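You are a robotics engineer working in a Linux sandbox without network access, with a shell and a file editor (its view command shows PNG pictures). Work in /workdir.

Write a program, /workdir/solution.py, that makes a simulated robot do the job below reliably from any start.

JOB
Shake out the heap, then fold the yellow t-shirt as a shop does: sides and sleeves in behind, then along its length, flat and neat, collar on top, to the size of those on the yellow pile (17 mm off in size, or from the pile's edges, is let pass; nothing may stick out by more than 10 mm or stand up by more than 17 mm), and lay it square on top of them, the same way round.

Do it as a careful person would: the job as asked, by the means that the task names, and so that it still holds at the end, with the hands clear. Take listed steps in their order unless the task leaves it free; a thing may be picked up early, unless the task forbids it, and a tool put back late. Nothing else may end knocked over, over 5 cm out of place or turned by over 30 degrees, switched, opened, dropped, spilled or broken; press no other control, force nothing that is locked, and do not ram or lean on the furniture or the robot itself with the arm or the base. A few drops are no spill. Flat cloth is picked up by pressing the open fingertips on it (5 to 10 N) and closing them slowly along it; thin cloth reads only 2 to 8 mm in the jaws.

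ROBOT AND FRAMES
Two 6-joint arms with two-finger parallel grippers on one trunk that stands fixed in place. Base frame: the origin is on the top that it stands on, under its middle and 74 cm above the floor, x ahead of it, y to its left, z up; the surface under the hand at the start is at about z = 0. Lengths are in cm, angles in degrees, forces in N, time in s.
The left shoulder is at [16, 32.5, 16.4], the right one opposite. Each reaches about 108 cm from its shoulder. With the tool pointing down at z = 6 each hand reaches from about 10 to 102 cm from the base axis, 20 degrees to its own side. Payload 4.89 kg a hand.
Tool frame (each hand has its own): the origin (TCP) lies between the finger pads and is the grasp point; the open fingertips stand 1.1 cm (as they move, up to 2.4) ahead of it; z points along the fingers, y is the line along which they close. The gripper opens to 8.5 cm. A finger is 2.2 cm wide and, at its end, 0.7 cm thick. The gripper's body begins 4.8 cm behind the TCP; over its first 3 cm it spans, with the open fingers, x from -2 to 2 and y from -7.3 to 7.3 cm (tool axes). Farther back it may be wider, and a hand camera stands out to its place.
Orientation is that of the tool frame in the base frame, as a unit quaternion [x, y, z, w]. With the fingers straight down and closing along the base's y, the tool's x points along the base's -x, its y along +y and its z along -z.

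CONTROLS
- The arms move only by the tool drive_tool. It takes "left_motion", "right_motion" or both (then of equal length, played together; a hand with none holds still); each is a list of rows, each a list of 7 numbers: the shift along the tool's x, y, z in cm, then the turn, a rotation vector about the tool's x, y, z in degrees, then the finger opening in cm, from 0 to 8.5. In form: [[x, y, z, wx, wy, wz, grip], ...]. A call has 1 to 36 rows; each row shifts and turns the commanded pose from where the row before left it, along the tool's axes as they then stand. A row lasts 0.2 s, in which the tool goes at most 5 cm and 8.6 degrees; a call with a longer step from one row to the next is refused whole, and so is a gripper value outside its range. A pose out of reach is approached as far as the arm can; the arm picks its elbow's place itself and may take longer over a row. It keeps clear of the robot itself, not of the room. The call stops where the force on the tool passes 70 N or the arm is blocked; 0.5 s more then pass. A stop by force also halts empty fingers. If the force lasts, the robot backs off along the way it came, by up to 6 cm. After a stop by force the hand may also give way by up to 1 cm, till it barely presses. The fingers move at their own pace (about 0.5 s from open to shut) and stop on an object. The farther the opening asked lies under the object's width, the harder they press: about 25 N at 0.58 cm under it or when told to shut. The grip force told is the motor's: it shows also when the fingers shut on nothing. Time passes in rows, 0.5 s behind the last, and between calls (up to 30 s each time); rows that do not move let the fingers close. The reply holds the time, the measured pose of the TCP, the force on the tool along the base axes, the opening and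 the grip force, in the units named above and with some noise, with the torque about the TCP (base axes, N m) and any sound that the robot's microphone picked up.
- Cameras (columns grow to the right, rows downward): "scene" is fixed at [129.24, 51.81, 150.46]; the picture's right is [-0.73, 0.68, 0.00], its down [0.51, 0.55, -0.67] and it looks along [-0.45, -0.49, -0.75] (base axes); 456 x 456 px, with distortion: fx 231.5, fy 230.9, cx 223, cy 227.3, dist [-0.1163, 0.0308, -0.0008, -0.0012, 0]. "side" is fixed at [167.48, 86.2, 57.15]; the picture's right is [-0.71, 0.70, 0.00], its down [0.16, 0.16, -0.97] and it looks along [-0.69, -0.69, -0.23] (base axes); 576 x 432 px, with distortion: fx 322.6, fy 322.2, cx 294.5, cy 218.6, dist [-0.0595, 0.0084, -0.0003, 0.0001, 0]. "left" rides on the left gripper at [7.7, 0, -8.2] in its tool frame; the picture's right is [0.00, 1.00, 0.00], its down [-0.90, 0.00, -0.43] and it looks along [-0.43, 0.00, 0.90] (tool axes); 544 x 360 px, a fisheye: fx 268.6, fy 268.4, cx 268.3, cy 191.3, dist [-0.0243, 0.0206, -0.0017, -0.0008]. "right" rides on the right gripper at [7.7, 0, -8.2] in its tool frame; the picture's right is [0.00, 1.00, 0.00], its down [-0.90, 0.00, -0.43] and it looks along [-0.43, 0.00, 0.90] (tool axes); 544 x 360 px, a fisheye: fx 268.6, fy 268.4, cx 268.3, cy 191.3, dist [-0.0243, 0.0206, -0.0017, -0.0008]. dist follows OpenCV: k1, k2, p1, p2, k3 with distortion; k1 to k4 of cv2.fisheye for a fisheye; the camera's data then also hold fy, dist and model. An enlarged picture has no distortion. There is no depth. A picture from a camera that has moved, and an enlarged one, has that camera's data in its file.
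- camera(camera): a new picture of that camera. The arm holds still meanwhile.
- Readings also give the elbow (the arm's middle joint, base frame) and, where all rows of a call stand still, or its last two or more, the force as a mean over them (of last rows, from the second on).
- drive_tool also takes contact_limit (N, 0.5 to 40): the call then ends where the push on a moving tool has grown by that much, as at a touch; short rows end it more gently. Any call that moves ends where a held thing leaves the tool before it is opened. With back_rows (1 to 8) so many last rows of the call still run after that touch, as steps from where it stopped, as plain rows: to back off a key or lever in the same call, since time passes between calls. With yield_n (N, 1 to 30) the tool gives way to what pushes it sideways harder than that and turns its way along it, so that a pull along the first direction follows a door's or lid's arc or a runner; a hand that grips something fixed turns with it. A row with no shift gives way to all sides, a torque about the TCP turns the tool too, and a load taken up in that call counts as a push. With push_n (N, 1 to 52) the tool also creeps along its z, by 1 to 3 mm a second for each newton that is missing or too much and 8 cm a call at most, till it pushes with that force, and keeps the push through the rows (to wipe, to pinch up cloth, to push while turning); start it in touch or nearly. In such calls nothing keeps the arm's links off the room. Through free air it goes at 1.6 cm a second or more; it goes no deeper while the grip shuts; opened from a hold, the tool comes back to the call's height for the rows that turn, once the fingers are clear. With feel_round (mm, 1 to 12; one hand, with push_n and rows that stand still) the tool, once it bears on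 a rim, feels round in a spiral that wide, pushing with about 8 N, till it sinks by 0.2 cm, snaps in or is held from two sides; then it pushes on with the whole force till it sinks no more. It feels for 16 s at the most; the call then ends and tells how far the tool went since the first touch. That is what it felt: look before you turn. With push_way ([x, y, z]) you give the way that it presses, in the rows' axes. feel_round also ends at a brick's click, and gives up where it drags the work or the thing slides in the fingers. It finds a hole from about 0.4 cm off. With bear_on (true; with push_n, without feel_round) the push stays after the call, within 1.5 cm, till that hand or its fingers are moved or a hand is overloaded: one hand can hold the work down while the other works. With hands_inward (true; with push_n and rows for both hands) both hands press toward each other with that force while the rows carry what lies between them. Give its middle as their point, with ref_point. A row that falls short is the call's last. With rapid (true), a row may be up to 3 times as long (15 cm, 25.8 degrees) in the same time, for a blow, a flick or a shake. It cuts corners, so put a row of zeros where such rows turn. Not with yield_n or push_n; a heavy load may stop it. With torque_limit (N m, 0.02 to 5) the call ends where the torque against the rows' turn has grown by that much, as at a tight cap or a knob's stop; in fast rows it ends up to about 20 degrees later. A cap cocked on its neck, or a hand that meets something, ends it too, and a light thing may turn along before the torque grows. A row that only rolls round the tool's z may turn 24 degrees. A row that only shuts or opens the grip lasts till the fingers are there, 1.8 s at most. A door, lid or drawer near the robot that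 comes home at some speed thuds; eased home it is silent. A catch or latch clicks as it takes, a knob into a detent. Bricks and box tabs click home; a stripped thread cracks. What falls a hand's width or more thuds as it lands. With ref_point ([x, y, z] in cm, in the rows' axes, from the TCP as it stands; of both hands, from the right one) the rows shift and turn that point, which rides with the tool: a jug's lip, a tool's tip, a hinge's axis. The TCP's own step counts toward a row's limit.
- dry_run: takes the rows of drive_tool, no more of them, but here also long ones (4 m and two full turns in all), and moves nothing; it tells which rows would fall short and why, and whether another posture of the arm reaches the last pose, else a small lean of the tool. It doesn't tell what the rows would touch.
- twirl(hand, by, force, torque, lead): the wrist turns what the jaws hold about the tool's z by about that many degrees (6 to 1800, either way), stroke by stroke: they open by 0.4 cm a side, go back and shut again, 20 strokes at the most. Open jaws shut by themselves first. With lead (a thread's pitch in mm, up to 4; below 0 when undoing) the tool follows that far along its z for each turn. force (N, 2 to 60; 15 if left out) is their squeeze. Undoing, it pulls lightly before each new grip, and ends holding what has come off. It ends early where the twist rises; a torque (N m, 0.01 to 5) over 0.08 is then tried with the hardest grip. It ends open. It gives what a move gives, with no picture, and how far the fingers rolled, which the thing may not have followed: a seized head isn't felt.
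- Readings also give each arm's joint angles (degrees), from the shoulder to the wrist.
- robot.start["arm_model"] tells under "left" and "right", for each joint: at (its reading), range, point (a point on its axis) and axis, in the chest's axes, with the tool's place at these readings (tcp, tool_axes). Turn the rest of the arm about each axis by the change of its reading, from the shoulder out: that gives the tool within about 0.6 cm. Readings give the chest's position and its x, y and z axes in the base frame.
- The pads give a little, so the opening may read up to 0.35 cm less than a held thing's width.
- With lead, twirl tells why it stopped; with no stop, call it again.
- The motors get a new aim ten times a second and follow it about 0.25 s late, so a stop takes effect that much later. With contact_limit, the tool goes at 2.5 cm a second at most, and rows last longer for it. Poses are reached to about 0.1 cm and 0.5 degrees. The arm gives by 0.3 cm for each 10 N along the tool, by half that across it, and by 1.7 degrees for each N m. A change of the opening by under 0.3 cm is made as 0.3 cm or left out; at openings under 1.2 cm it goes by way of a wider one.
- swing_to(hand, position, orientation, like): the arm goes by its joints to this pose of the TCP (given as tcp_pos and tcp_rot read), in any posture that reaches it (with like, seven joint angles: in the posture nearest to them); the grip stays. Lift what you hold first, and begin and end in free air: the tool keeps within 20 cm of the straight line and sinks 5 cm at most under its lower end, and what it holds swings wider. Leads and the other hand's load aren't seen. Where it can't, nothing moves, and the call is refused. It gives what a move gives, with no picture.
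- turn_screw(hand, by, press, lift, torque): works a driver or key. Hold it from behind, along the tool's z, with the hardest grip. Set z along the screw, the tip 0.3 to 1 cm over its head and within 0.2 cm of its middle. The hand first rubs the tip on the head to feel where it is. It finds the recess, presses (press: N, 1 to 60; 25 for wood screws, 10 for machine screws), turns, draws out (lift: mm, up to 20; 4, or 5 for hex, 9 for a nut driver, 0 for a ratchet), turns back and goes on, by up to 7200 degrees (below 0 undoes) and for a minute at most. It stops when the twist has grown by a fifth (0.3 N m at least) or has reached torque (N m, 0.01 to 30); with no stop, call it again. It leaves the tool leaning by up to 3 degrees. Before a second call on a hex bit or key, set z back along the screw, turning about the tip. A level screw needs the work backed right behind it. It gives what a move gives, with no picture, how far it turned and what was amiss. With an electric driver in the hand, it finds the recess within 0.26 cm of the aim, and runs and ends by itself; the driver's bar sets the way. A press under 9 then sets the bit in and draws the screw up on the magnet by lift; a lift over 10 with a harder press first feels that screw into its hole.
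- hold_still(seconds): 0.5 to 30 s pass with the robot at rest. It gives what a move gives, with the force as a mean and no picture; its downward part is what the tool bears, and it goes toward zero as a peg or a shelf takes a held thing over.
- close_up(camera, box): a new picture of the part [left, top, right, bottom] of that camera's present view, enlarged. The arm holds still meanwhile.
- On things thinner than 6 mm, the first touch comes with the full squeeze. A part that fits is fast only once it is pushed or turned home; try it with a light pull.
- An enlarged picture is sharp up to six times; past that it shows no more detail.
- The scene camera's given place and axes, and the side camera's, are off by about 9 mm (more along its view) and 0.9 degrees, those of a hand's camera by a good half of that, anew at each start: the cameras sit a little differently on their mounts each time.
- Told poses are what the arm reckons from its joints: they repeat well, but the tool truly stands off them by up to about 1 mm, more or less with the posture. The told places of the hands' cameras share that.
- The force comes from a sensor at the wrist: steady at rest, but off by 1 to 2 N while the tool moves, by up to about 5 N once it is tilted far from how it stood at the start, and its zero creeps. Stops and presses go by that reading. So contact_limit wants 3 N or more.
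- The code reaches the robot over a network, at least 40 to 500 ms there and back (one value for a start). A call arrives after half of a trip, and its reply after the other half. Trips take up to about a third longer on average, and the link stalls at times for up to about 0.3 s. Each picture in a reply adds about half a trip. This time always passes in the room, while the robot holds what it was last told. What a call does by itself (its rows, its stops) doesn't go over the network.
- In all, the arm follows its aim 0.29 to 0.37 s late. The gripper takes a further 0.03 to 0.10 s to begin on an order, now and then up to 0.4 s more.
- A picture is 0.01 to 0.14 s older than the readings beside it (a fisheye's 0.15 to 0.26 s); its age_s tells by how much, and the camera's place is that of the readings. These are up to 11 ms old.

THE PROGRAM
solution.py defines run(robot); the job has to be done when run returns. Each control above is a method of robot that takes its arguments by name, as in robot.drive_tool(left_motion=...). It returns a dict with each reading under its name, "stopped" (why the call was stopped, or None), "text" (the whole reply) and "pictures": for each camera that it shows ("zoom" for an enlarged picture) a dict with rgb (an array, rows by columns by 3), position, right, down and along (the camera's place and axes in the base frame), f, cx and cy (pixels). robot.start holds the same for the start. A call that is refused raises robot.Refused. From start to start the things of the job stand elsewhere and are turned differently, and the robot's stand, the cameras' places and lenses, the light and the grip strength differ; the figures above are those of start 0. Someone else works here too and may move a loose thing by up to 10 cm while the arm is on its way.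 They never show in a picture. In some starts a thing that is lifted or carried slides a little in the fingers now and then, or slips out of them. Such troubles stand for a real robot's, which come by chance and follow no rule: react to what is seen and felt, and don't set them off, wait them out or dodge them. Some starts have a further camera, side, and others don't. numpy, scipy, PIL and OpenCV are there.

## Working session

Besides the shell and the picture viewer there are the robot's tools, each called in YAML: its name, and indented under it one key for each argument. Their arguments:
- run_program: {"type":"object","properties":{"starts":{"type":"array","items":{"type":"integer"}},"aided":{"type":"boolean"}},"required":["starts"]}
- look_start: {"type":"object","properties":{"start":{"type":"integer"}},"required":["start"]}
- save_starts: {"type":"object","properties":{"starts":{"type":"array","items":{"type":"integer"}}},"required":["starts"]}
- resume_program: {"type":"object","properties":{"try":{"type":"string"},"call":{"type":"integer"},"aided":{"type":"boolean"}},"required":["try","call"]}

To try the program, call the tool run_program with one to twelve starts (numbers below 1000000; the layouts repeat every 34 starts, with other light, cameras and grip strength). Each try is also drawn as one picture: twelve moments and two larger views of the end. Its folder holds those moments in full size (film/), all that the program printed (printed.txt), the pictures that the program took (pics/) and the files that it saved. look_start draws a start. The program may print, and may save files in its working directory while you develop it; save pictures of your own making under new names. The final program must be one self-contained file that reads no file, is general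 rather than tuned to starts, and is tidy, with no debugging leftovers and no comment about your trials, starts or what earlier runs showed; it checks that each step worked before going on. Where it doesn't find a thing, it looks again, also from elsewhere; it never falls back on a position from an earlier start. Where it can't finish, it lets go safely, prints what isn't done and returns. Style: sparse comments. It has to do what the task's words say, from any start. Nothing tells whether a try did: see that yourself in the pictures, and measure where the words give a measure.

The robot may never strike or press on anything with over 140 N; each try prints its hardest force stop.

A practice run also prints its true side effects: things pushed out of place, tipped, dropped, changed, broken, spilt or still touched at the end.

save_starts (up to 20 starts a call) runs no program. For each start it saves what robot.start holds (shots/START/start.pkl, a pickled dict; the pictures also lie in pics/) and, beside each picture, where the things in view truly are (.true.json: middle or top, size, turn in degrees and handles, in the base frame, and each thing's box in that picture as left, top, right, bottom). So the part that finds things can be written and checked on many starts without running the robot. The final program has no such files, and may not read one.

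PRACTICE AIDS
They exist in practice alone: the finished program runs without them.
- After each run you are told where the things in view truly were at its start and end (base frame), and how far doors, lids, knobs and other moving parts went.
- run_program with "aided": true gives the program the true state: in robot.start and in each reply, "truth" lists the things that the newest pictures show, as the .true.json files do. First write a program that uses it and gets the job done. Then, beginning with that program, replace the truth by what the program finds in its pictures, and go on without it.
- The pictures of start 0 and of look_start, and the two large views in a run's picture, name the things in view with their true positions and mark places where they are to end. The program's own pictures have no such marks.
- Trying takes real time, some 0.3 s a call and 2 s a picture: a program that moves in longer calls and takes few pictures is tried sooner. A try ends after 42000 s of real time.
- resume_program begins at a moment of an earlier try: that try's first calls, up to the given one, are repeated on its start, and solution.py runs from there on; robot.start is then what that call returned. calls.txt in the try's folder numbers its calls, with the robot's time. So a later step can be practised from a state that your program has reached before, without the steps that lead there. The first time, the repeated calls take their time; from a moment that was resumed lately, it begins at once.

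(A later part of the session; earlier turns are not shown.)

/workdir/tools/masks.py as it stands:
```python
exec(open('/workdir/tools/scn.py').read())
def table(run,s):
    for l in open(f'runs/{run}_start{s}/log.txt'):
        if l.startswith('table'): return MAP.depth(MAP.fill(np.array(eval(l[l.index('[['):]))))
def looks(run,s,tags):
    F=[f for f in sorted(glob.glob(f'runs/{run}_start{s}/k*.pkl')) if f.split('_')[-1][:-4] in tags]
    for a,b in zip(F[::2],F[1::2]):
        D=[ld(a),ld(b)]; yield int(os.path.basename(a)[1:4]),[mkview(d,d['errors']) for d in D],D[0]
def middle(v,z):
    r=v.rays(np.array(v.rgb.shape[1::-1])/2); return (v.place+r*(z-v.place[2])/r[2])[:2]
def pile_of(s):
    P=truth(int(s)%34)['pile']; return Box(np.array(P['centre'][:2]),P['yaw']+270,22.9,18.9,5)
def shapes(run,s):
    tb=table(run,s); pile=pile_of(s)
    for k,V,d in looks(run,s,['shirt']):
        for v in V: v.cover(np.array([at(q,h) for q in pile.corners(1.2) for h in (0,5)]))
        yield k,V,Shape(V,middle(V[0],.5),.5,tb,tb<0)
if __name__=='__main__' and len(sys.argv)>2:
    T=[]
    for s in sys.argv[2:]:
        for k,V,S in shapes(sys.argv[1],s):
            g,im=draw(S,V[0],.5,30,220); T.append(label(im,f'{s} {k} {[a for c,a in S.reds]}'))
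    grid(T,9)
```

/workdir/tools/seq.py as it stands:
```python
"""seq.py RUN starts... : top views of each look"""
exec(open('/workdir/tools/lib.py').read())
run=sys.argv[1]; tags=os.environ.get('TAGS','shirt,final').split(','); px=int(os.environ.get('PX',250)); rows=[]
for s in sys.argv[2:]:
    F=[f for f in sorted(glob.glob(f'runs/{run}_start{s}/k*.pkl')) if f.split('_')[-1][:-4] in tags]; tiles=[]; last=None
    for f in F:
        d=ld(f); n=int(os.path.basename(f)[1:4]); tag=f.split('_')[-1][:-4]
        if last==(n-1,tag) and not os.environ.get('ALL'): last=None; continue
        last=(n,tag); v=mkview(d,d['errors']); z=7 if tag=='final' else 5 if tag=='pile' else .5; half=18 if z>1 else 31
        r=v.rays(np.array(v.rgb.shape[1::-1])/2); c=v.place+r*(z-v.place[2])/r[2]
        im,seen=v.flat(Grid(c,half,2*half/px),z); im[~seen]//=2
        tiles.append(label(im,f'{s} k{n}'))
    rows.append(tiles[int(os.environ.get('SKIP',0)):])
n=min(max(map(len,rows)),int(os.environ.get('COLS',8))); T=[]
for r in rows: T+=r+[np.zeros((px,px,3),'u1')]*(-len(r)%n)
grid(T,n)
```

```bash
cd /workdir; for s in 37 38 40 41 44 47 56 58 50 55 62 66; do echo "=== $s"; grep "^plan\|^AGAIN\|^top cov\|^NEAT\|^BUDGET\|^strip\|^box\|^clear\|^off the\|^TROUBLE\|^SHORT\|^hem \[\|^set down" runs/018_start$s/log.txt | cut -c1-110; tail -n 3 runs/018_start$s/log.txt | grep -o "real=[0-9]*" | tail -1; done
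```

```text
=== 37
hem [-24.4   6.2] 370.9 miss 1.36 red side 0.0
plan tips 20.2 (180, 90) lay [32. 22.] 90 1 pinch [[[9.4, 7.4, 2.4, 255.3, 1.3, 4.8, 0.0], [15.8, 27.7, 2.3, 3
hem [33.5 35.4] 267.8 miss 0.21 red side 2.4271622425694646
plan hem 26.4 (0, 0) lay [18. 10.] 180 -1 pinch [[[46.1, -7.8, 2.4, -182.0, 10.0, -0.4, 0.0], [17.7, -6.8, 2.4
hem [59.1 10.6] 180.4 miss 0.1 red side 0.0
plan hem 29.9 (0, 0) lay [ 23. -17.] -120 -1 pinch [[[16.1, 24.2, 2.5, -89.2, 0.3, -20.0, 0.0], [16.5, -4.1, 2
hem [42.7 17.9] 240.3 miss 0.09 red side 0.0
strip [41.1 16.8] [240.6  43.3  17.6   0.3] [17.9 17.9 17.9 17.7 18.  17.7 17.6 17.6 17.6 17.7 17.7 17.7 17.5 
box [40.7 16.3] [240.6  21.7  18.5   0.3 240.6]
top covered 1.00 peak 3.76 jut 0.78 [19.3 22.6] print [-0.55 -0.63] [([37.1, 41.9], np.float64(38.0))]
NEAT True
AGAIN the shirt does not lie neatly on the pile
clear pile 1.0
off the pile 4.5 [[[42.0, 42.0, 30.4, 0.0, 10.0, 0.0, 8.5], [34.6, 43.9, 7.9, 420.0, -10.0, -17.3, 0.0]]] [54.
clear pile 0.0
BUDGET
real=6983
=== 38
hem [-27.1  17.5] 6.9 miss 1.34 red side 0.0
plan tips 32.7 (240, 150) lay [32. 22.] 90 -1 pinch [[[14.9, 27.6, 2.5, 135.4, 17.8, -17.5, 0.0], [9.2, 7.1, 2
hem [32.1 37.1] 270.3 miss 0.27 red side 2.8274143102980225
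plan hem 37.5 (0, 0) lay [57. 15.] 30 1 pinch [[[18.1, -5.6, 2.4, 0.4, 10.0, 0.1, 0.0], [46.5, -5.4, 2.4, 180.
hem [21.9 -7. ] 29.1 miss 0.25 red side 0.0
plan hem 28.2 (180, 0) lay [ 23. -19.] -120 1 pinch [[[51.7, 26.0, 2.4, 119.6, -4.9, 8.7, 0.0], [65.7, 1.4, 2.
hem [41.4 18.1] 241.9 miss 0.22 red side 0.0
strip [37.4 15.7] [242.2  42.8  17.7   0.6] [17.9 18.4 18.6 18.5 18.2 18.  17.9 17.7 17.7 17.7 17.7 17.5 17.4 
box [37.3 15.3] [242.6  42.5  17.8   0.4 242.6]
box [36.9 15. ] [243.1  42.4  17.8   0.5 243.1]
box [36.8 14.4] [242.6  43.   17.6   0.5 242.6]
AGAIN the shirt is not folded to size
clear pile 0.0
hem [-1.9 15.8] 332.5 miss 0.8 red side 0.0
plan tips 16.2 (0, 60) lay [11.  3.] 165 -1 pinch [[[41.1, 10.2, 2.4, -134.8, 7.0, 7.1, 0.0], [11.5, -19.5, 2.
BUDGET
real=6047
=== 40
hem [-25.4  24.3] -3.1 miss 1.38 red side 0.0
plan tips 28.2 (240, 150) lay [44. -9.] -60 1 pinch [[[14.8, 27.9, 2.5, 136.1, 18.0, -17.3, 0.0], [9.3, 7.2, 2
hem [ 50.4 -22.5] 118.6 miss 0.14 red side 0.0
plan hem 21.9 (0, 0) lay [16.  5.] 180 -1 pinch [[[42.4, 21.6, 2.4, -150.9, 8.7, 4.9, 0.0], [17.6, 7.8, 2.4, 2
hem [57.7  5.1] 179.3 miss 0.25 red side 0.0
strip [53.7  7. ] [180.6  43.6  17.8   0.4] [18.  18.2 18.4 18.4 18.2 18.  17.8 17.8 17.8 17.8 17.8 17.6 17.4 
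AGAIN the hem is out of reach
clear pile 0.0
hem [ 27.9 -28.4] 93.0 miss 0.76 red side 0.0
plan tips 7.5 (0, 0) lay [56. -6.] -45 1 pinch [[[11.5, 13.4, 2.4, -20.0, 0.0, 0.0, 0.0], [51.1, -1.0, 2.4, 16
hem [ 83.2 -10.5] 171.7 miss 0.74 red side 0.0
plan tips 7.4 (0, 0) lay [21. -6.] -150 -1 pinch [[[53.8, 15.4, 2.4, -104.7, 2.5, 9.7, 0.0], [44.6, -19.6, 2.4
BUDGET
real=6449
=== 41
hem [47.7 11.3] 175.6 miss 1.4 red side 0.0
plan tips 24.5 (180, 90) lay [35. 22.] 90 1 pinch [[[9.2, 7.5, 2.4, 256.0, 1.2, 4.9, 0.0], [15.4, 28.1, 2.3, 3
hem [35.3 36.1] 271.6 miss 0.29 red side 3.0237757349281282
plan hem 31.6 (180, 180) lay [15. 22.] 120 1 pinch [[[22.2, -6.9, 2.4, 181.6, -10.0, -0.3, 0.0], [50.6, -6.1, 
hem [ 37.  -13.3] 121.5 miss 0.08 red side 0.0
plan hem 32.0 (180, 180) lay [20. 17.] 120 1 pinch [[[2.3, 15.9, 2.5, 211.4, -12.8, -7.8, 0.0], [26.6, 30.7, 2
hem [ 41.3 -19.5] 120.2 miss 0.1 red side 0.0
strip [ 41.3 -18.4] [120.9  43.6  18.2   0.5] [18.1 18.5 18.6 18.6 18.6 18.4 18.4 18.4 18.4 18.3 18.1 18.1 18.
box [ 40.9 -17.6] [120.9  22.5  18.6   0.5 120.1]
top covered 1.00 peak 3.62 jut 1.44 [19.2 23.7] print [-2.26 -0.57] [([43.4, 35.9], np.float64(42.1))]
NEAT True
AGAIN the shirt does not lie neatly on the pile
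clear pile 1.0
off the pile 1.8 [[[42.0, 42.0, 30.4, 0.0, 0.0, 0.0, 8.5], [42.0, 36.4, 8.1, 120.0, 12.5, -21.7, 0.0]]] [54.  
clear pile 0.0
BUDGET
real=6873
=== 44
hem [-25.8  14.7] -1.2 miss 1.36 red side 0.0
plan tips 26.4 (240, 270) lay [13.  1.] 150 -1 pinch [[[14.8, 27.8, 2.5, 135.3, 17.8, -17.6, 0.0], [9.5, 7.4, 
hem [-24.7  26.1] -5.3 miss 1.36 red side 0.0
plan tips 27.4 (150, 60) lay [13.  1.] 150 -1 pinch [[[8.2, 26.1, 2.4, 63.6, -13.3, -26.9, 0.0], [10.4, 7.3, 2
hem [-3.1  8.6] 331.8 miss 0.19 red side 3.0668035541121847
plan hem 62.3 (0, 180) lay [ 15. -24.] -120 -1 pinch [[[40.9, 0.9, 2.4, -117.7, 4.6, 8.9, 0.0], [27.9, -23.9, 
hem [36.3 11.1] 243.9 miss 0.69 red side 0.0
plan hem 41.8 (180, 180) lay [ 23. -22.] -120 1 pinch [[[31.4, -27.6, 2.4, -13.5, 9.7, -2.3, 0.0], [4.2, -21.1
hem [45.4 14.6] 239.3 miss 0.44 red side 0.0
plan tips 17.9 (0, 330) lay [11.  3.] 165 -1 pinch [[[54.7, -9.1, 2.4, -173.2, 9.9, 1.2, 0.0], [9.7, -14.5, 2.
hem [-1.9 28.2] 298.2 miss 0.76 red side 0.0
plan tips 27.4 (30, 0) lay [38. 19.] 75 -1 pinch [[[22.2, 26.9, 2.5, -81.0, 2.4, -14.8, 0.0], [5.8, -15.8, 2.4
hem [38.1 39.3] 264.5 miss 0.77 red side 1.7997041339932716
plan tips 23.6 (180, 180) lay [38. 19.] 75 1 pinch [[[19.7, -1.5, 2.4, 202.2, -9.3, -3.8, 0.0], [59.8, 14.9, 2
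BUDGET
real=6934
=== 47
hem [-25.7  19.7] -9.0 miss 1.45 red side 0.0
plan tips 26.3 (180, 90) lay [38. 21.] 75 1 pinch [[[9.5, 7.2, 2.4, 256.1, 2.4, 9.7, 0.0], [15.5, 28.0, 2.4, 3
hem [42.8 33.9] 250.9 miss 0.16 red side 3.3384486938719586
plan hem 29.6 (0, 0) lay [59. 17.] 30 1 pinch [[[15.9, -1.8, 2.5, -19.1, 18.9, -6.5, 0.0], [42.2, -10.9, 2.4, 
hem [23.7 -1.9] 25.9 miss 0.13 red side 0.0
plan hem 29.0 (0, 0) lay [59. 17.] 30 1 pinch [[[55.7, 29.4, 2.4, -64.0, -2.2, 4.5, 0.0], [68.1, 4.0, 2.4, 116
hem [23.  -3.9] 28.5 miss 0.17 red side 0.0
strip [25.1 -3.5] [29.8 43.1 18.   0.8] [18.8 19.  18.9 18.8 18.5 18.3 18.1 18.  18.1 18.  18.1 17.8 17.6 17.5
box [25.6 -3.3] [29.8 22.3 18.7  0.7 29.9]
top covered 1.00 peak 3.09 jut 1.62 [21.3 23.7] print [-2.04 -1.25] [([35.7, 36.3], np.float64(36.0))]
NEAT False
AGAIN the shirt does not lie neatly on the pile
clear pile 1.0
off the pile 1.8 [[[42.0, 42.0, 30.4, 0.0, 5.0, 0.0, 8.5], [34.8, 37.5, 8.3, 450.0, -0.0, -20.0, 0.0]]] [54.  
clear pile 0.0
BUDGET
real=7147
=== 56
hem [48.3 23.8] 182.4 miss 1.43 red side 0.0
plan tips 20.3 (180, 90) lay [32. 22.] 90 1 pinch [[[9.4, 7.2, 2.4, 256.0, 1.2, 4.9, 0.0], [15.6, 27.8, 2.3, 3
hem [33.5 34.8] 267.8 miss 0.18 red side 3.0233582134021506
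plan hem 32.3 (0, 0) lay [ 28. -14.] -120 -1 pinch [[[45.9, -8.6, 2.4, -182.4, 10.0, -0.4, 0.0], [17.7, -7.4, 
hem [47.8 22.6] 239.3 miss 0.39 red side 10.153047953807258
plan hem 34.3 (0, 0) lay [21. 10.] 180 -1 pinch [[[37.6, -21.1, 2.5, -211.7, 12.8, -7.9, 0.0], [14.1, -6.5, 2.
hem [60.5 11. ] 182.3 miss 0.16 red side 3.2389128347833487
plan hem 26.4 (180, 0) lay [ 23. -19.] -120 1 pinch [[[16.8, 23.4, 2.5, 92.4, 0.6, -15.0, 0.0], [18.0, -4.7, 2
hem [43.8 15.5] 240.3 miss 0.27 red side 10.025788296944647
plan hem 33.8 (0, 0) lay [ 28. -14.] -120 -1 pinch [[[34.9, -28.4, 2.4, -209.5, 8.7, -4.9, 0.0], [10.9, -14.8,
BUDGET
real=6549
=== 58
hem [-25.8   9.6] 6.9 miss 1.39 red side 0.0
plan tips 22.7 (180, 90) lay [38. 22.] 90 1 pinch [[[9.3, 7.5, 2.4, 256.1, 2.4, 9.7, 0.0], [15.3, 28.3, 2.4, 3
hem [37.5 37.1] 271.5 miss 0.25 red side 3.2017220608461927
plan hem 25.2 (0, 0) lay [57. 15.] 30 1 pinch [[[24.3, -5.8, 2.4, 1.6, -10.0, -0.3, 0.0], [52.7, -5.0, 2.4, 18
hem [21.1 -6.8] 31.9 miss 0.16 red side 0.0
plan hem 26.7 (180, 0) lay [ 23. -19.] -120 1 pinch [[[49.9, 27.8, 2.4, 122.3, 2.7, -4.2, 0.0], [64.7, 4.4, 2.
hem [42.9 17.1] 241.0 miss 0.1 red side 0.0
strip [37.7 15.9] [246.8  43.5  17.7   0.5] [17.1 17.6 17.9 18.  18.  17.9 17.8 17.8 17.8 17.8 17.8 17.7 17.7 
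box [37.2 15.5] [246.8  22.   18.5   0.3 243.9]
top covered 1.00 peak 3.48 jut 1.06 [19.2 23.2] print [-0.31 -0.63] [([41.1, 37.7], np.float64(40.4))]
NEAT True
AGAIN the shirt does not lie neatly on the pile
clear pile 1.0
off the pile 4.2 [[[42.0, 42.0, 30.4, 0.0, 5.0, 0.0, 8.5], [38.7, 39.9, 8.1, 420.0, -12.5, -21.7, 0.0]]] [54. 
clear pile 0.0
BUDGET
real=7106
=== 50
hem [60.  16.7] 220.4 miss 1.41 red side 0.0
plan tips 13.2 (180, 30) lay [ 35. -24.] -90 1 pinch [[[39.8, -19.9, 2.5, -47.8, 10.1, -11.1, 0.0], [26.1, -5.
hem [ 33.4 -45.7] 98.1 miss 0.3 red side -4.833418522418276
plan hem 14.0 (0, 0) lay [57. -2.] 0 1 pinch [[[13.6, -5.9, 2.5, 8.5, 19.8, 2.9, 0.0], [41.8, -1.7, 2.5, 188.5
hem [14.5 -2.4] 358.8 miss 0.26 red side 0.0
strip [16.3 -5.7] [360.4  43.1  18.2   0.5] [18.8 19.  19.  19.  18.6 18.6 18.2 18.  18.4 18.2 18.2 18.2 18.2 
box [17.4 -5.7] [360.4  22.   18.6   0.5 360.6]
top covered 1.00 peak 4.01 jut 0.96 [20.  23.2] print [-1.57 -0.97] [([34.3, -49.1], np.float64(34.9))]
NEAT True
AGAIN the shirt does not lie neatly on the pile
clear pile 1.0
off the pile 13.3 [[[36.3, -48.9, 7.9, -60.0, -15.0, 26.0, 0.0], [42.1, -42.0, 30.5, 0.0, 15.0, 0.0, 8.5]]] [ 
clear pile 0.0
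BUDGET
real=7554
=== 55
hem [ 18.5 -38.3] 39.4 miss 1.42 red side 0.0
plan tips 7.9 (0, 0) lay [21.  6.] 150 -1 pinch [[[39.5, -2.0, 2.4, -59.1, -5.1, 8.6, 0.0], [50.5, -20.4, 2.4,
hem [ 6.6 15.2] 331.3 miss 0.15 red side 3.683923293286571
plan hem 11.5 (0, 180) lay [67. -8.] 0 1 pinch [[[36.5, -18.6, 2.3, 60.9, -19.4, -35.0, 0.0], [50.9, 7.2, 2.5,
hem [ 24.9 -10. ] 363.6 miss 0.12 red side 0.0
plan hem 6.6 (180, 0) lay [ 57. -10.] -30 1 pinch [[[67.5, 6.9, 2.4, 92.8, -0.5, 10.0, 0.0], [68.9, -21.5, 2.4
hem [19.8 12.3] 329.4 miss 0.11 red side 0.0
strip [21.5 12.9] [328.7  43.4  17.6   0.5] [18.4 18.2 18.4 18.1 17.9 17.9 17.6 17.6 17.7 17.5 17.6 17.4 17.4 
box [22.1 12.5] [3.287e+02 2.180e+01 1.810e+01 3.000e-01 3.280e+02]
top covered 1.00 peak 3.35 jut 1.19 [19.2 23. ] print [-1.35  1.82] [([41.3, -50.7], np.float64(37.1))]
NEAT True
AGAIN the shirt does not lie neatly on the pile
clear pile 1.0
off the pile 0.0 [[[42.0, 42.0, 30.4, 0.0, 0.0, 0.0, 8.5], [42.4, -47.0, 7.9, 120.0, 5.0, -8.7, 0.0]]] [59.  6
clear pile 0.0
BUDGET
real=6923
=== 62
hem [39.2 37.5] 221.8 miss 1.4 red side 0.0
plan tips 45.9 (300, 0) lay [ 9. -1.] -135 -1 pinch [[[8.4, 18.4, 2.5, 241.6, -7.1, -13.2, 0.0], [19.6, 0.3, 2
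hem [ -1.  -10.6] 42.9 miss 0.23 red side 0.0
plan hem 130.2 (180, 0) lay [32. -7.] -60 1 pinch [[[21.2, 28.2, 2.5, 132.4, 13.5, -14.8, 0.0], [39.6, 8.0, 2.
hem [10.8 29.6] 303.6 miss 0.62 red side 0.0
plan hem 111.9 (180, 180) lay [32. -7.] -60 -1 pinch [[[23.1, -13.7, 2.4, 225.3, 0.0, 0.0, 0.0], [43.0, 6.4, 2
hem [10.6 27.9] 302.5 miss 0.63 red side 0.0
plan tips 52.8 (330, 300) lay [ 9. -1.] -135 -1 pinch [[[37.7, 26.7, 2.4, 218.7, 7.8, 6.3, 0.0], [21.1, -15.9,
hem [ -0.2 -20.7] 64.2 miss 0.83 red side 0.0
plan tips 61.8 (0, 0) lay [ 9. -1.] -135 -1 pinch [[[-8.4, 15.4, 2.4, -6.8, -9.9, 1.2, 0.0], [31.6, 10.6, 2.4,
hem [  1.7 -15.8] 54.5 miss 0.2 red side 0.0
plan hem 135.2 (180, 0) lay [32. -7.] -60 1 pinch [[[15.2, 26.8, 2.5, 144.2, 16.2, -11.7, 0.0], [38.0, 10.4, 2
BUDGET
real=6674
=== 66
hem [44.9 31.3] 222.8 miss 1.4 red side 0.0
plan tips 63.5 (300, 0) lay [19. 31.] 105 1 pinch [[[8.4, 18.3, 2.5, 241.3, -7.2, -13.2, 0.0], [19.6, 0.0, 2.4
hem [14.3 45.2] 288.3 miss 0.17 red side 3.8307423708640993
plan hem 259.4 (0, 0) lay [30. -1.] -75 -1 pinch [[[41.3, 9.3, 2.4, -161.6, 9.5, 3.2, 0.0], [14.7, 0.4, 2.5, 1
hem [18.5 37.8] 285.0 miss 0.17 red side 0.0
plan hem 208.9 (0, 0) lay [30. -1.] -75 -1 pinch [[[15.8, -6.9, 2.4, 15.0, -4.8, -1.3, 0.0], [42.6, 0.3, 2.4, 
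hem [18.1 38.6] 286.2 miss 0.24 red side 0.0
strip [18.  37.1] [287.3  43.5  17.6   0.4] [18.2 18.4 18.2 18.4 18.2 18.  17.9 17.8 17.6 17.7 17.6 17.5 17.5 
box [20.3 31.1] [287.3  21.4  18.2   0.5 284.4]
top covered 1.00 peak 3.79 jut 0.81 [20.2 21.7] print [-1.48 -0.75] [([8.1, -20.1], np.float64(31.0))]
NEAT True
AGAIN the shirt does not lie neatly on the pile
clear pile 0.9979274611398964
off the pile 49.3 [[[10.4, -19.2, 8.0, -90.0, -0.0, 40.0, 0.0], [41.8, -42.0, 30.5, 0.0, -20.0, 0.0, 8.5]]] [-
clear pile 0.0
BUDGET
real=7555
```

```bash
cd /workdir; cat /tmp/seq.py; grep "^shape" runs/018_start56/log.txt; export OMP_NUM_THREADS=1; python /tmp/seq.py 018 56 44 62 40
```

```text
import sys; ARGS=sys.argv[1:]; sys.argv=sys.argv[:1]
exec(open('/workdir/tools/masks.py').read())
log=lambda *a:None
run=ARGS[0]; T=[]
for a in ARGS[1:]:
    s,_,n=a.partition(':'); n=int(n or 6); row=[]
    for k,V,S in itertools.islice(shapes(run,s),n):
        g,im=draw(S,V[0],.5,32,310); row.append(label(im,f'{s} k{k} {S.centre.round()}'))
    T+=row+[row[0]*0]*(-len(row)%6)
grid(T,6)
shape [11.  17.8] area 285 cut 0.0 red []
shape [32.3  5.9] area 937 cut 0.0 red [([33.5, 16.8], np.float64(22.5))]
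shape [36.2  2.7] area 1314 cut 0.0 red [([51.9, 7.4], np.float64(13.0))]
shape [38.   9.7] area 1406 cut 0.026 red [([44.2, 9.2], np.float64(18.4))]
shape [37.8  9.7] area 1407 cut 0.037 red [([43.6, 9.3], np.float64(15.4))]
shape [31.3 -3.7] area 1277 cut 0.0 red [([46.5, 0.0], np.float64(9.9))]
```

View /workdir/view/g.png

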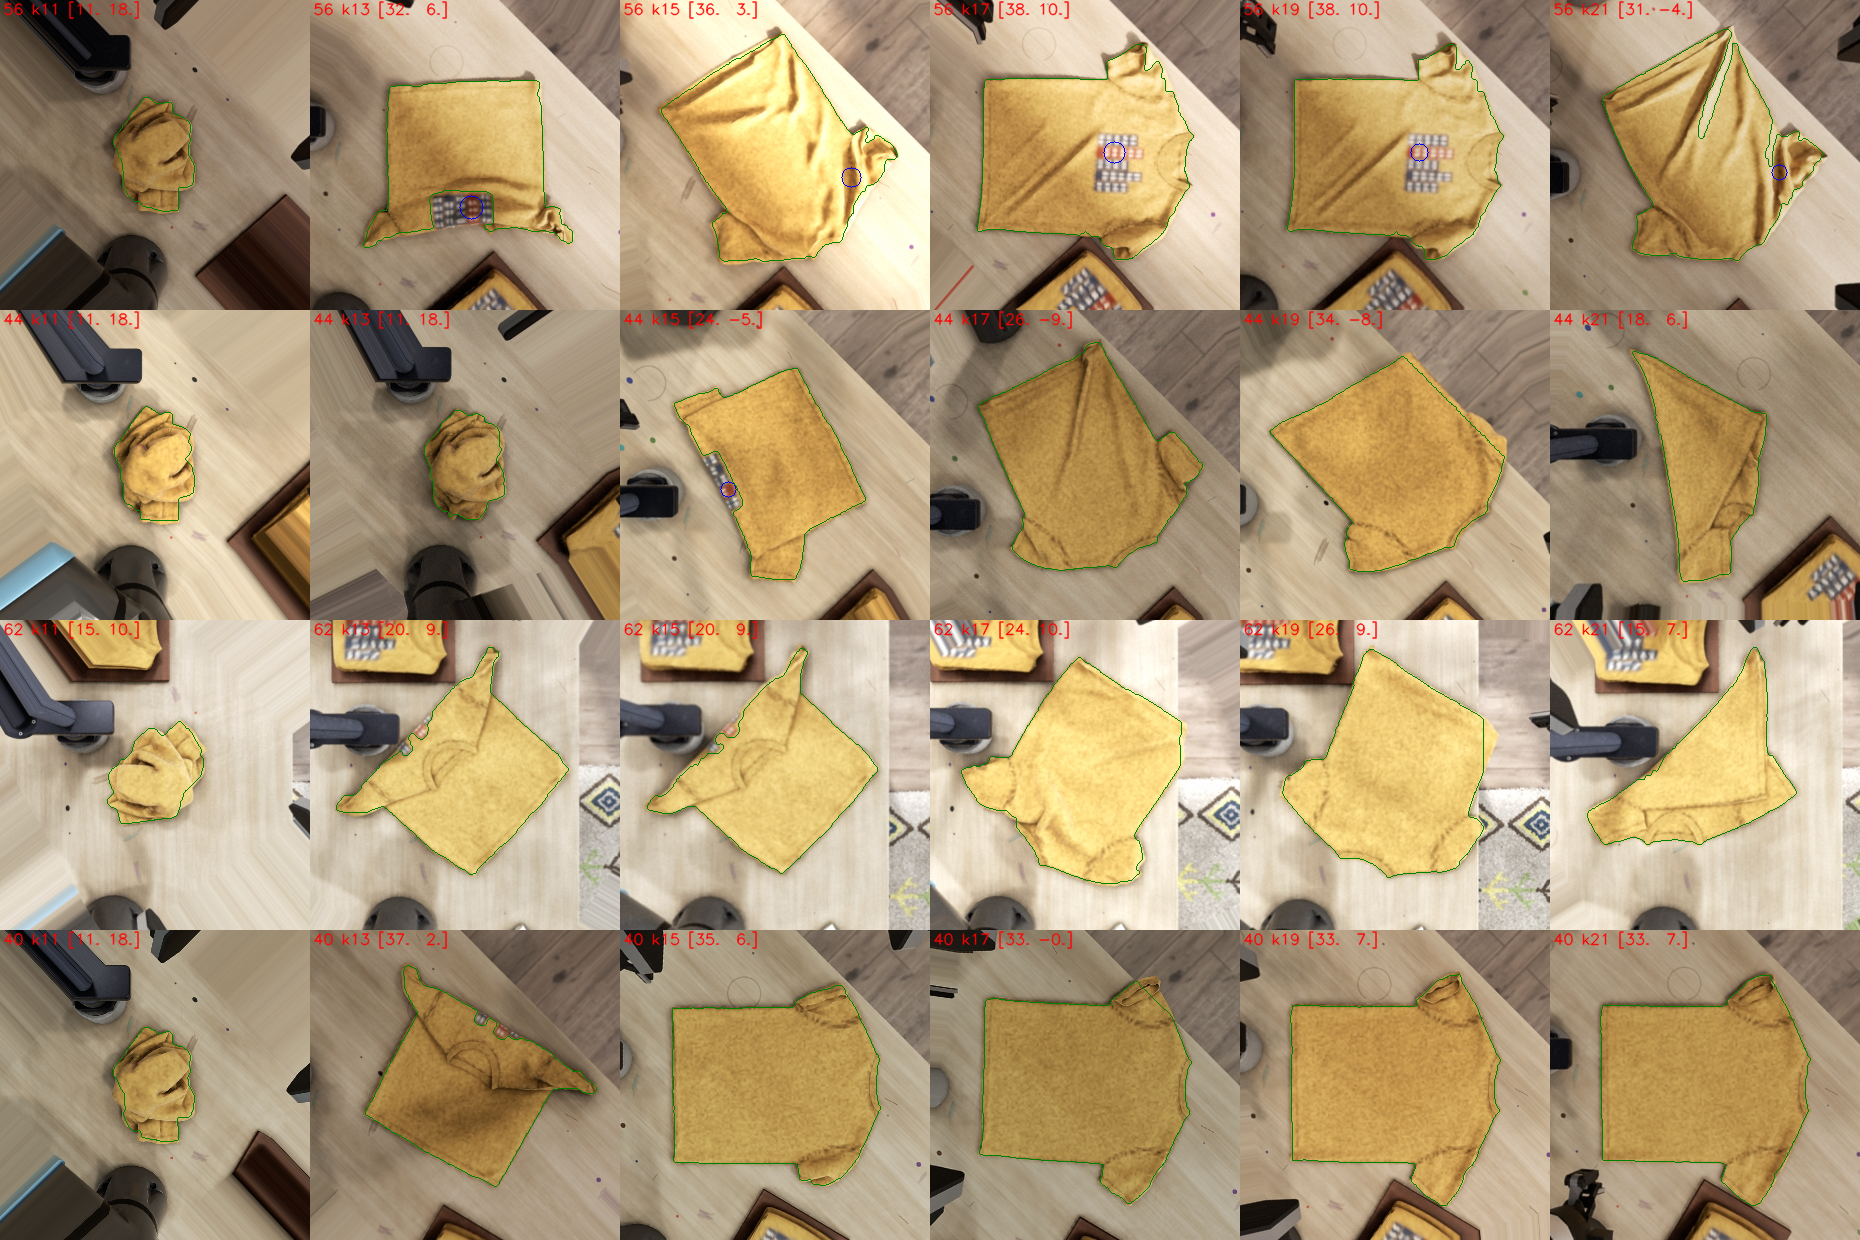

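```bash
cd /workdir; f(){ sed -e 's/stopped in row \([0-9]*\) (\([a-z]*\) hand): the force on the tool changed.*/STOP \2/' -e 's/np.float64//g' | cut -c1-250; }; echo 38; sed -n '/^strip/,/AGAIN/p' runs/018_start38/log.txt | grep -v "^    [0-9]" | f; echo 40; sed -n '/^tugs/,/AGAIN/p' runs/018_start40/log.txt | grep -v "^    [0-9]" | f
```

```text
38
strip [37.4 15.7] [242.2  42.8  17.7   0.6] [17.9 18.4 18.6 18.5 18.2 18.  17.9 17.7 17.7 17.7 17.7 17.5 17.4 17.4
 17.3 17.2 17.1 16.8 16.2 16. ]
hem fold 2.9 [[[23.8, -24.3, 2.5, -27.8, 13.3, -7.0, 0.0], [11.7, -17.9, 2.5, -27.8, -22.1, 11.7, 0.0]]] [[41.5, 8.8, 4.2, -27.8, 34.0, 21.6, 0.0], [29.4, 14.6, 4.5, -27.8, -3.9, 24.7, 0.0]]
press [4.1 2.5] t=315.5 real=5097 l:[23.84, -24.34, 3.07] F[0.0, 1.1, 3.4] w2.85 r:[11.66, -17.89, 3.07] F[-0.8, -0.7, 1.6] w2.85 STOP right
press [3.8 6.9] t=316.4 real=5153 l:[23.84, -24.34, 3.07] F[0.2, 1.1, 3.1] w2.85 r:[11.67, -17.9, 3.01] F[-0.7, -0.3, 6.0] w2.85 
press [6.  6.5] t=317.3 real=5202 l:[23.85, -24.35, 3.04] F[-0.7, 1.4, 5.3] w2.85 r:[11.66, -17.91, 3.01] F[-0.6, -0.4, 5.6] w2.85 
pinched t=318.9 real=5269 l:[23.88, -24.34, 3.03] F[1.0, 1.6, 5.5] w0.0 r:[11.67, -17.86, 3.06] F[1.4, 0.2, 5.4] w0.47 
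shape [27.6 -3.5] area 731 cut 0.0 red []
box [37.3 15.3] [242.6  42.5  17.8   0.4 242.6]
hem fold 2.8 [[[24.2, -24.6, 2.5, -27.4, 13.3, -6.9, 0.0], [11.8, -18.1, 2.4, -27.4, -26.6, 13.8, 0.0]]] [[41.4, 8.2, 4.2, -27.4, 33.9, 21.9, 0.0], [29.1, 13.9, 4.5, -27.4, -4.1, 24.7, 0.0]]
press [2.6 4. ] t=338.3 real=5432 l:[24.31, -24.77, 3.12] F[-0.4, 0.8, 2.7] w2.76 r:[11.84, -18.08, 3.03] F[-1.0, -0.6, 3.0] w2.76 STOP right
press [4.3 4.1] t=339.2 real=5455 l:[24.28, -24.7, 3.09] F[-0.1, 0.3, 4.4] w2.76 r:[11.84, -18.09, 3.03] F[-0.9, -0.7, 3.1] w2.76 
pinched t=341.3 real=5526 l:[24.37, -24.74, 3.11] F[1.1, 1.3, 4.6] w0.0 r:[11.84, -18.08, 3.07] F[0.8, 0.0, 2.2] w0.28 
shape [27.3 -3.9] area 731 cut 0.0 red []
box [36.9 15. ] [243.1  42.4  17.8   0.5 243.1]
hem fold 2.8 [[[24.2, -24.9, 2.5, -26.9, 13.4, -6.8, 0.0], [11.7, -18.5, 2.4, -26.9, -26.8, 13.6, 0.0]]] [[41.0, 7.8, 4.2, -26.9, 33.7, 22.2, 0.0], [28.7, 13.4, 4.5, -26.9, -4.3, 24.6, 0.0]]
press [8.7 8.9] t=360.4 real=5651 l:[24.26, -24.92, 2.93] F[-0.1, 2.4, 8.3] w2.85 r:[11.81, -18.43, 2.88] F[0.4, -0.8, 8.4] w2.85 
pinched t=361.9 real=5705 l:[24.36, -24.91, 2.99] F[1.9, 1.3, 8.9] w0.0 r:[11.82, -18.34, 2.94] F[1.9, 0.6, 11.0] w0.31 
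shape [26.9 -4.6] area 741 cut 0.0 red []
box [36.8 14.4] [242.6  43.   17.6   0.5 242.6]
AGAIN the shirt is not folded to size
40
tugs {(): 200.0, (7, -7): (-67.79284136396969), (4.5, -4.5): (-42.44671739463356), (-4.5, 4.5): (-2.410025791287822)}
press [2.5 3.1] t=174.0 real=2470 l:[47.44, -14.04, 2.94] F[-0.1, 0.5, 2.7] w2.48 r:[15.03, -9.15, 2.78] F[0.4, -0.2, 2.7] w2.48 STOP right
press [4.3 5.9] t=174.9 real=2492 l:[47.45, -14.04, 2.9] F[-0.8, 0.4, 4.5] w2.48 r:[15.03, -9.12, 2.75] F[0.3, -0.1, 5.5] w2.48 
pinched t=176.5 real=2536 l:[47.43, -14.06, 2.92] F[-0.3, 0.8, 5.5] w0.36 r:[15.02, -9.16, 2.78] F[-0.8, 2.0, 5.9] w0.48 
moved t=177.8 real=2577 l:[47.24, -20.96, 3.32] F[0.0, 0.4, 0.5] w0.29 r:[14.9, -15.8, 3.43] F[0.5, 1.1, -0.2] w0.48 
released t=180.0 real=2630 l:[47.26, -25.52, 8.28] F[0.4, 0.2, 0.5] w1.36 r:[15.05, -20.24, 8.14] F[0.7, 0.8, -0.7] w1.36 
shape [33.4 -0.3] area 1437 cut 0.004 red []
sleeves [25, 78] [56.2 -0.5] 181.6 0.36 expected [57.6 -3.2]
press [8.4 6.2] t=201.0 real=2732 l:[13.4, 12.8, 2.71] F[1.2, 0.9, 9.2] w2.56 r:[42.42, 22.79, 2.78] F[-1.2, -0.7, 6.4] w2.52 
pinched t=202.6 real=2793 l:[13.48, 12.77, 2.76] F[1.7, -1.1, 7.9] w0.32 r:[42.45, 22.82, 2.79] F[-0.7, -0.2, 7.0] w0.29 
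moved t=203.9 real=2891 l:[13.13, 19.47, 3.15] F[0.5, 0.5, 0.4] w0.29 r:[42.14, 29.26, 3.25] F[0.5, 0.1, -0.8] w0.24 
released t=206.5 real=3033 l:[12.85, 23.42, 7.98] F[0.2, 1.3, -0.7] w1.44 r:[42.0, 33.88, 8.14] F[0.2, -0.1, -0.4] w1.36 
shape [32.7  7.4] area 1460 cut 0.028 red []
shape [32.8  7.4] area 1456 cut 0.028 red []
sleeves [45, 76] [55.2  6.8] 179.8 0.26 expected [56.   7.6]
side 1 frame [55.2  6.8] 179.8 edge [ 8.2 12.8 17.  20.6 22.4 22.  21.2 19.2 17.2 15.9 15.9 15.9 15.9 15.9
 15.9 15.9 15.9 16.1 16.1 16.1] [np.True_, np.True_]
fold [[10.2, 21.2], [42.4, 14.9]] 3.8 [[[12.7, -8.0, 2.4, 179.8, 5.0, -0.0, 0.0], [44.9, -14.4, 2.4, 179.8, 10.0, -0.0, 0.0]]] [[12.7, 4.7, 3.8, 179.8, 5.1, 20.0, 0.0], [45.0, 9.0, 3.6, 179.8, 10.1, 30.0, 0.0]]
press [1.2 2.8] t=232.7 real=3343 l:[12.68, -8.05, 2.68] F[0.9, 0.4, 2.1] w2.52 r:[44.99, -14.35, 2.94] F[-0.6, 0.0, 2.9] w2.48 STOP right
press [6.8 5.2] t=233.6 real=3415 l:[12.71, -8.06, 2.65] F[-0.8, 1.4, 7.7] w2.56 r:[44.94, -14.39, 2.91] F[0.7, 0.6, 5.3] w2.52 
pinched t=235.2 real=3527 l:[12.7, -8.05, 2.69] F[-0.5, 2.1, 8.5] w0.43 r:[44.97, -14.35, 2.96] F[-0.6, 1.1, 5.6] w0.43 
moved t=238.4 real=3711 l:[12.77, 4.67, 3.53] F[0.7, -0.3, 0.0] w0.4 r:[44.87, 9.0, 3.4] F[-0.3, 0.4, 0.3] w0.36 
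released t=240.6 real=3802 l:[12.66, 8.76, 8.8] F[0.2, -0.3, 0.5] w1.4 r:[45.08, 13.18, 8.7] F[-0.6, 0.9, -0.4] w1.36 
shape [32.5 10.9] area 1123 cut 0.0 red []
refit [np.float32(0.15), np.float32(0.98)]
side 1 frame [54.8  6. ] 179.5 edge [8.2 9.  8.8 8.8 8.8 8.9 8.7 8.7 8.7 8.7 8.8 8.8 8.8 8.8 8.8 8.8 8.9 8.3
 8.5 8.5] [np.False_, np.False_]
side -1 frame [54.8  7.1] 181.0 edge [ 8.2 12.8 16.9 21.3 24.1 24.8 23.4 22.  20.5 15.9 16.  15.8 15.8 15.9
 15.9 15.7 15.8 15.8 15.6 15.5] [np.True_, np.True_]
fold [[11.6, -23.4], [42.3, -14.3]] 16.6 [[[12.4, 20.7, 2.5, 181.0, 20.0, 0.4, 0.0], [42.8, 30.3, 2.4, 181.0, 5.0, 0.1, 0.0]]] [[12.2, 9.0, 3.7, 181.0, 10.5, -24.8, 0.0], [43.4, 2.5, 4.2, 181.0, 10.5, -29.8, 0.0]]
press [2.5 1.4] t=262.8 real=3968 l:[12.46, 20.61, 2.8] F[0.1, 0.2, 2.8] w2.52 r:[42.72, 30.19, 2.74] F[-0.4, 0.6, 0.9] w2.52 STOP left
press [6.4 7.8] t=263.7 real=4040 l:[12.48, 20.59, 2.77] F[-0.7, 0.2, 6.7] w2.52 r:[42.73, 30.22, 2.7] F[-1.7, -0.4, 7.3] w2.56 
pinched t=265.2 real=4164 l:[12.48, 20.56, 2.8] F[-1.6, 0.1, 7.0] w0.24 r:[42.74, 30.24, 2.73] F[-1.4, -0.3, 7.9] w0.55 
moved t=268.8 real=4305 l:[12.2, 9.1, 3.69] F[0.1, 1.1, 0.0] w0.24 r:[43.31, 2.53, 4.02] F[1.1, 0.0, -0.3] w0.2 
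released t=270.9 real=4375 l:[12.54, 4.77, 8.8] F[0.1, 0.9, -0.7] w1.44 r:[43.52, -1.67, 9.11] F[0.8, 1.1, -0.8] w1.4 
shape [32.1  6.8] area 757 cut 0.0 red []
refit [np.float32(0.16), np.float32(1.08)]
side -1 frame [54.1  7.2] 180.9 edge [8.3 8.6 9.  9.  9.1 8.9 8.9 9.  8.8 8.8 8.9 8.9 8.7 8.8 8.8 8.6 8.7 8.5
 8.3 8.2] [np.False_, np.False_]
strip [53.7  7. ] [180.6  43.6  17.8   0.4] [18.  18.2 18.4 18.4 18.2 18.  17.8 17.8 17.8 17.8 17.8 17.6 17.4 17.4
 17.2 17.2 17.  16.6 16.2 16. ]
AGAIN the hem is out of reach
```

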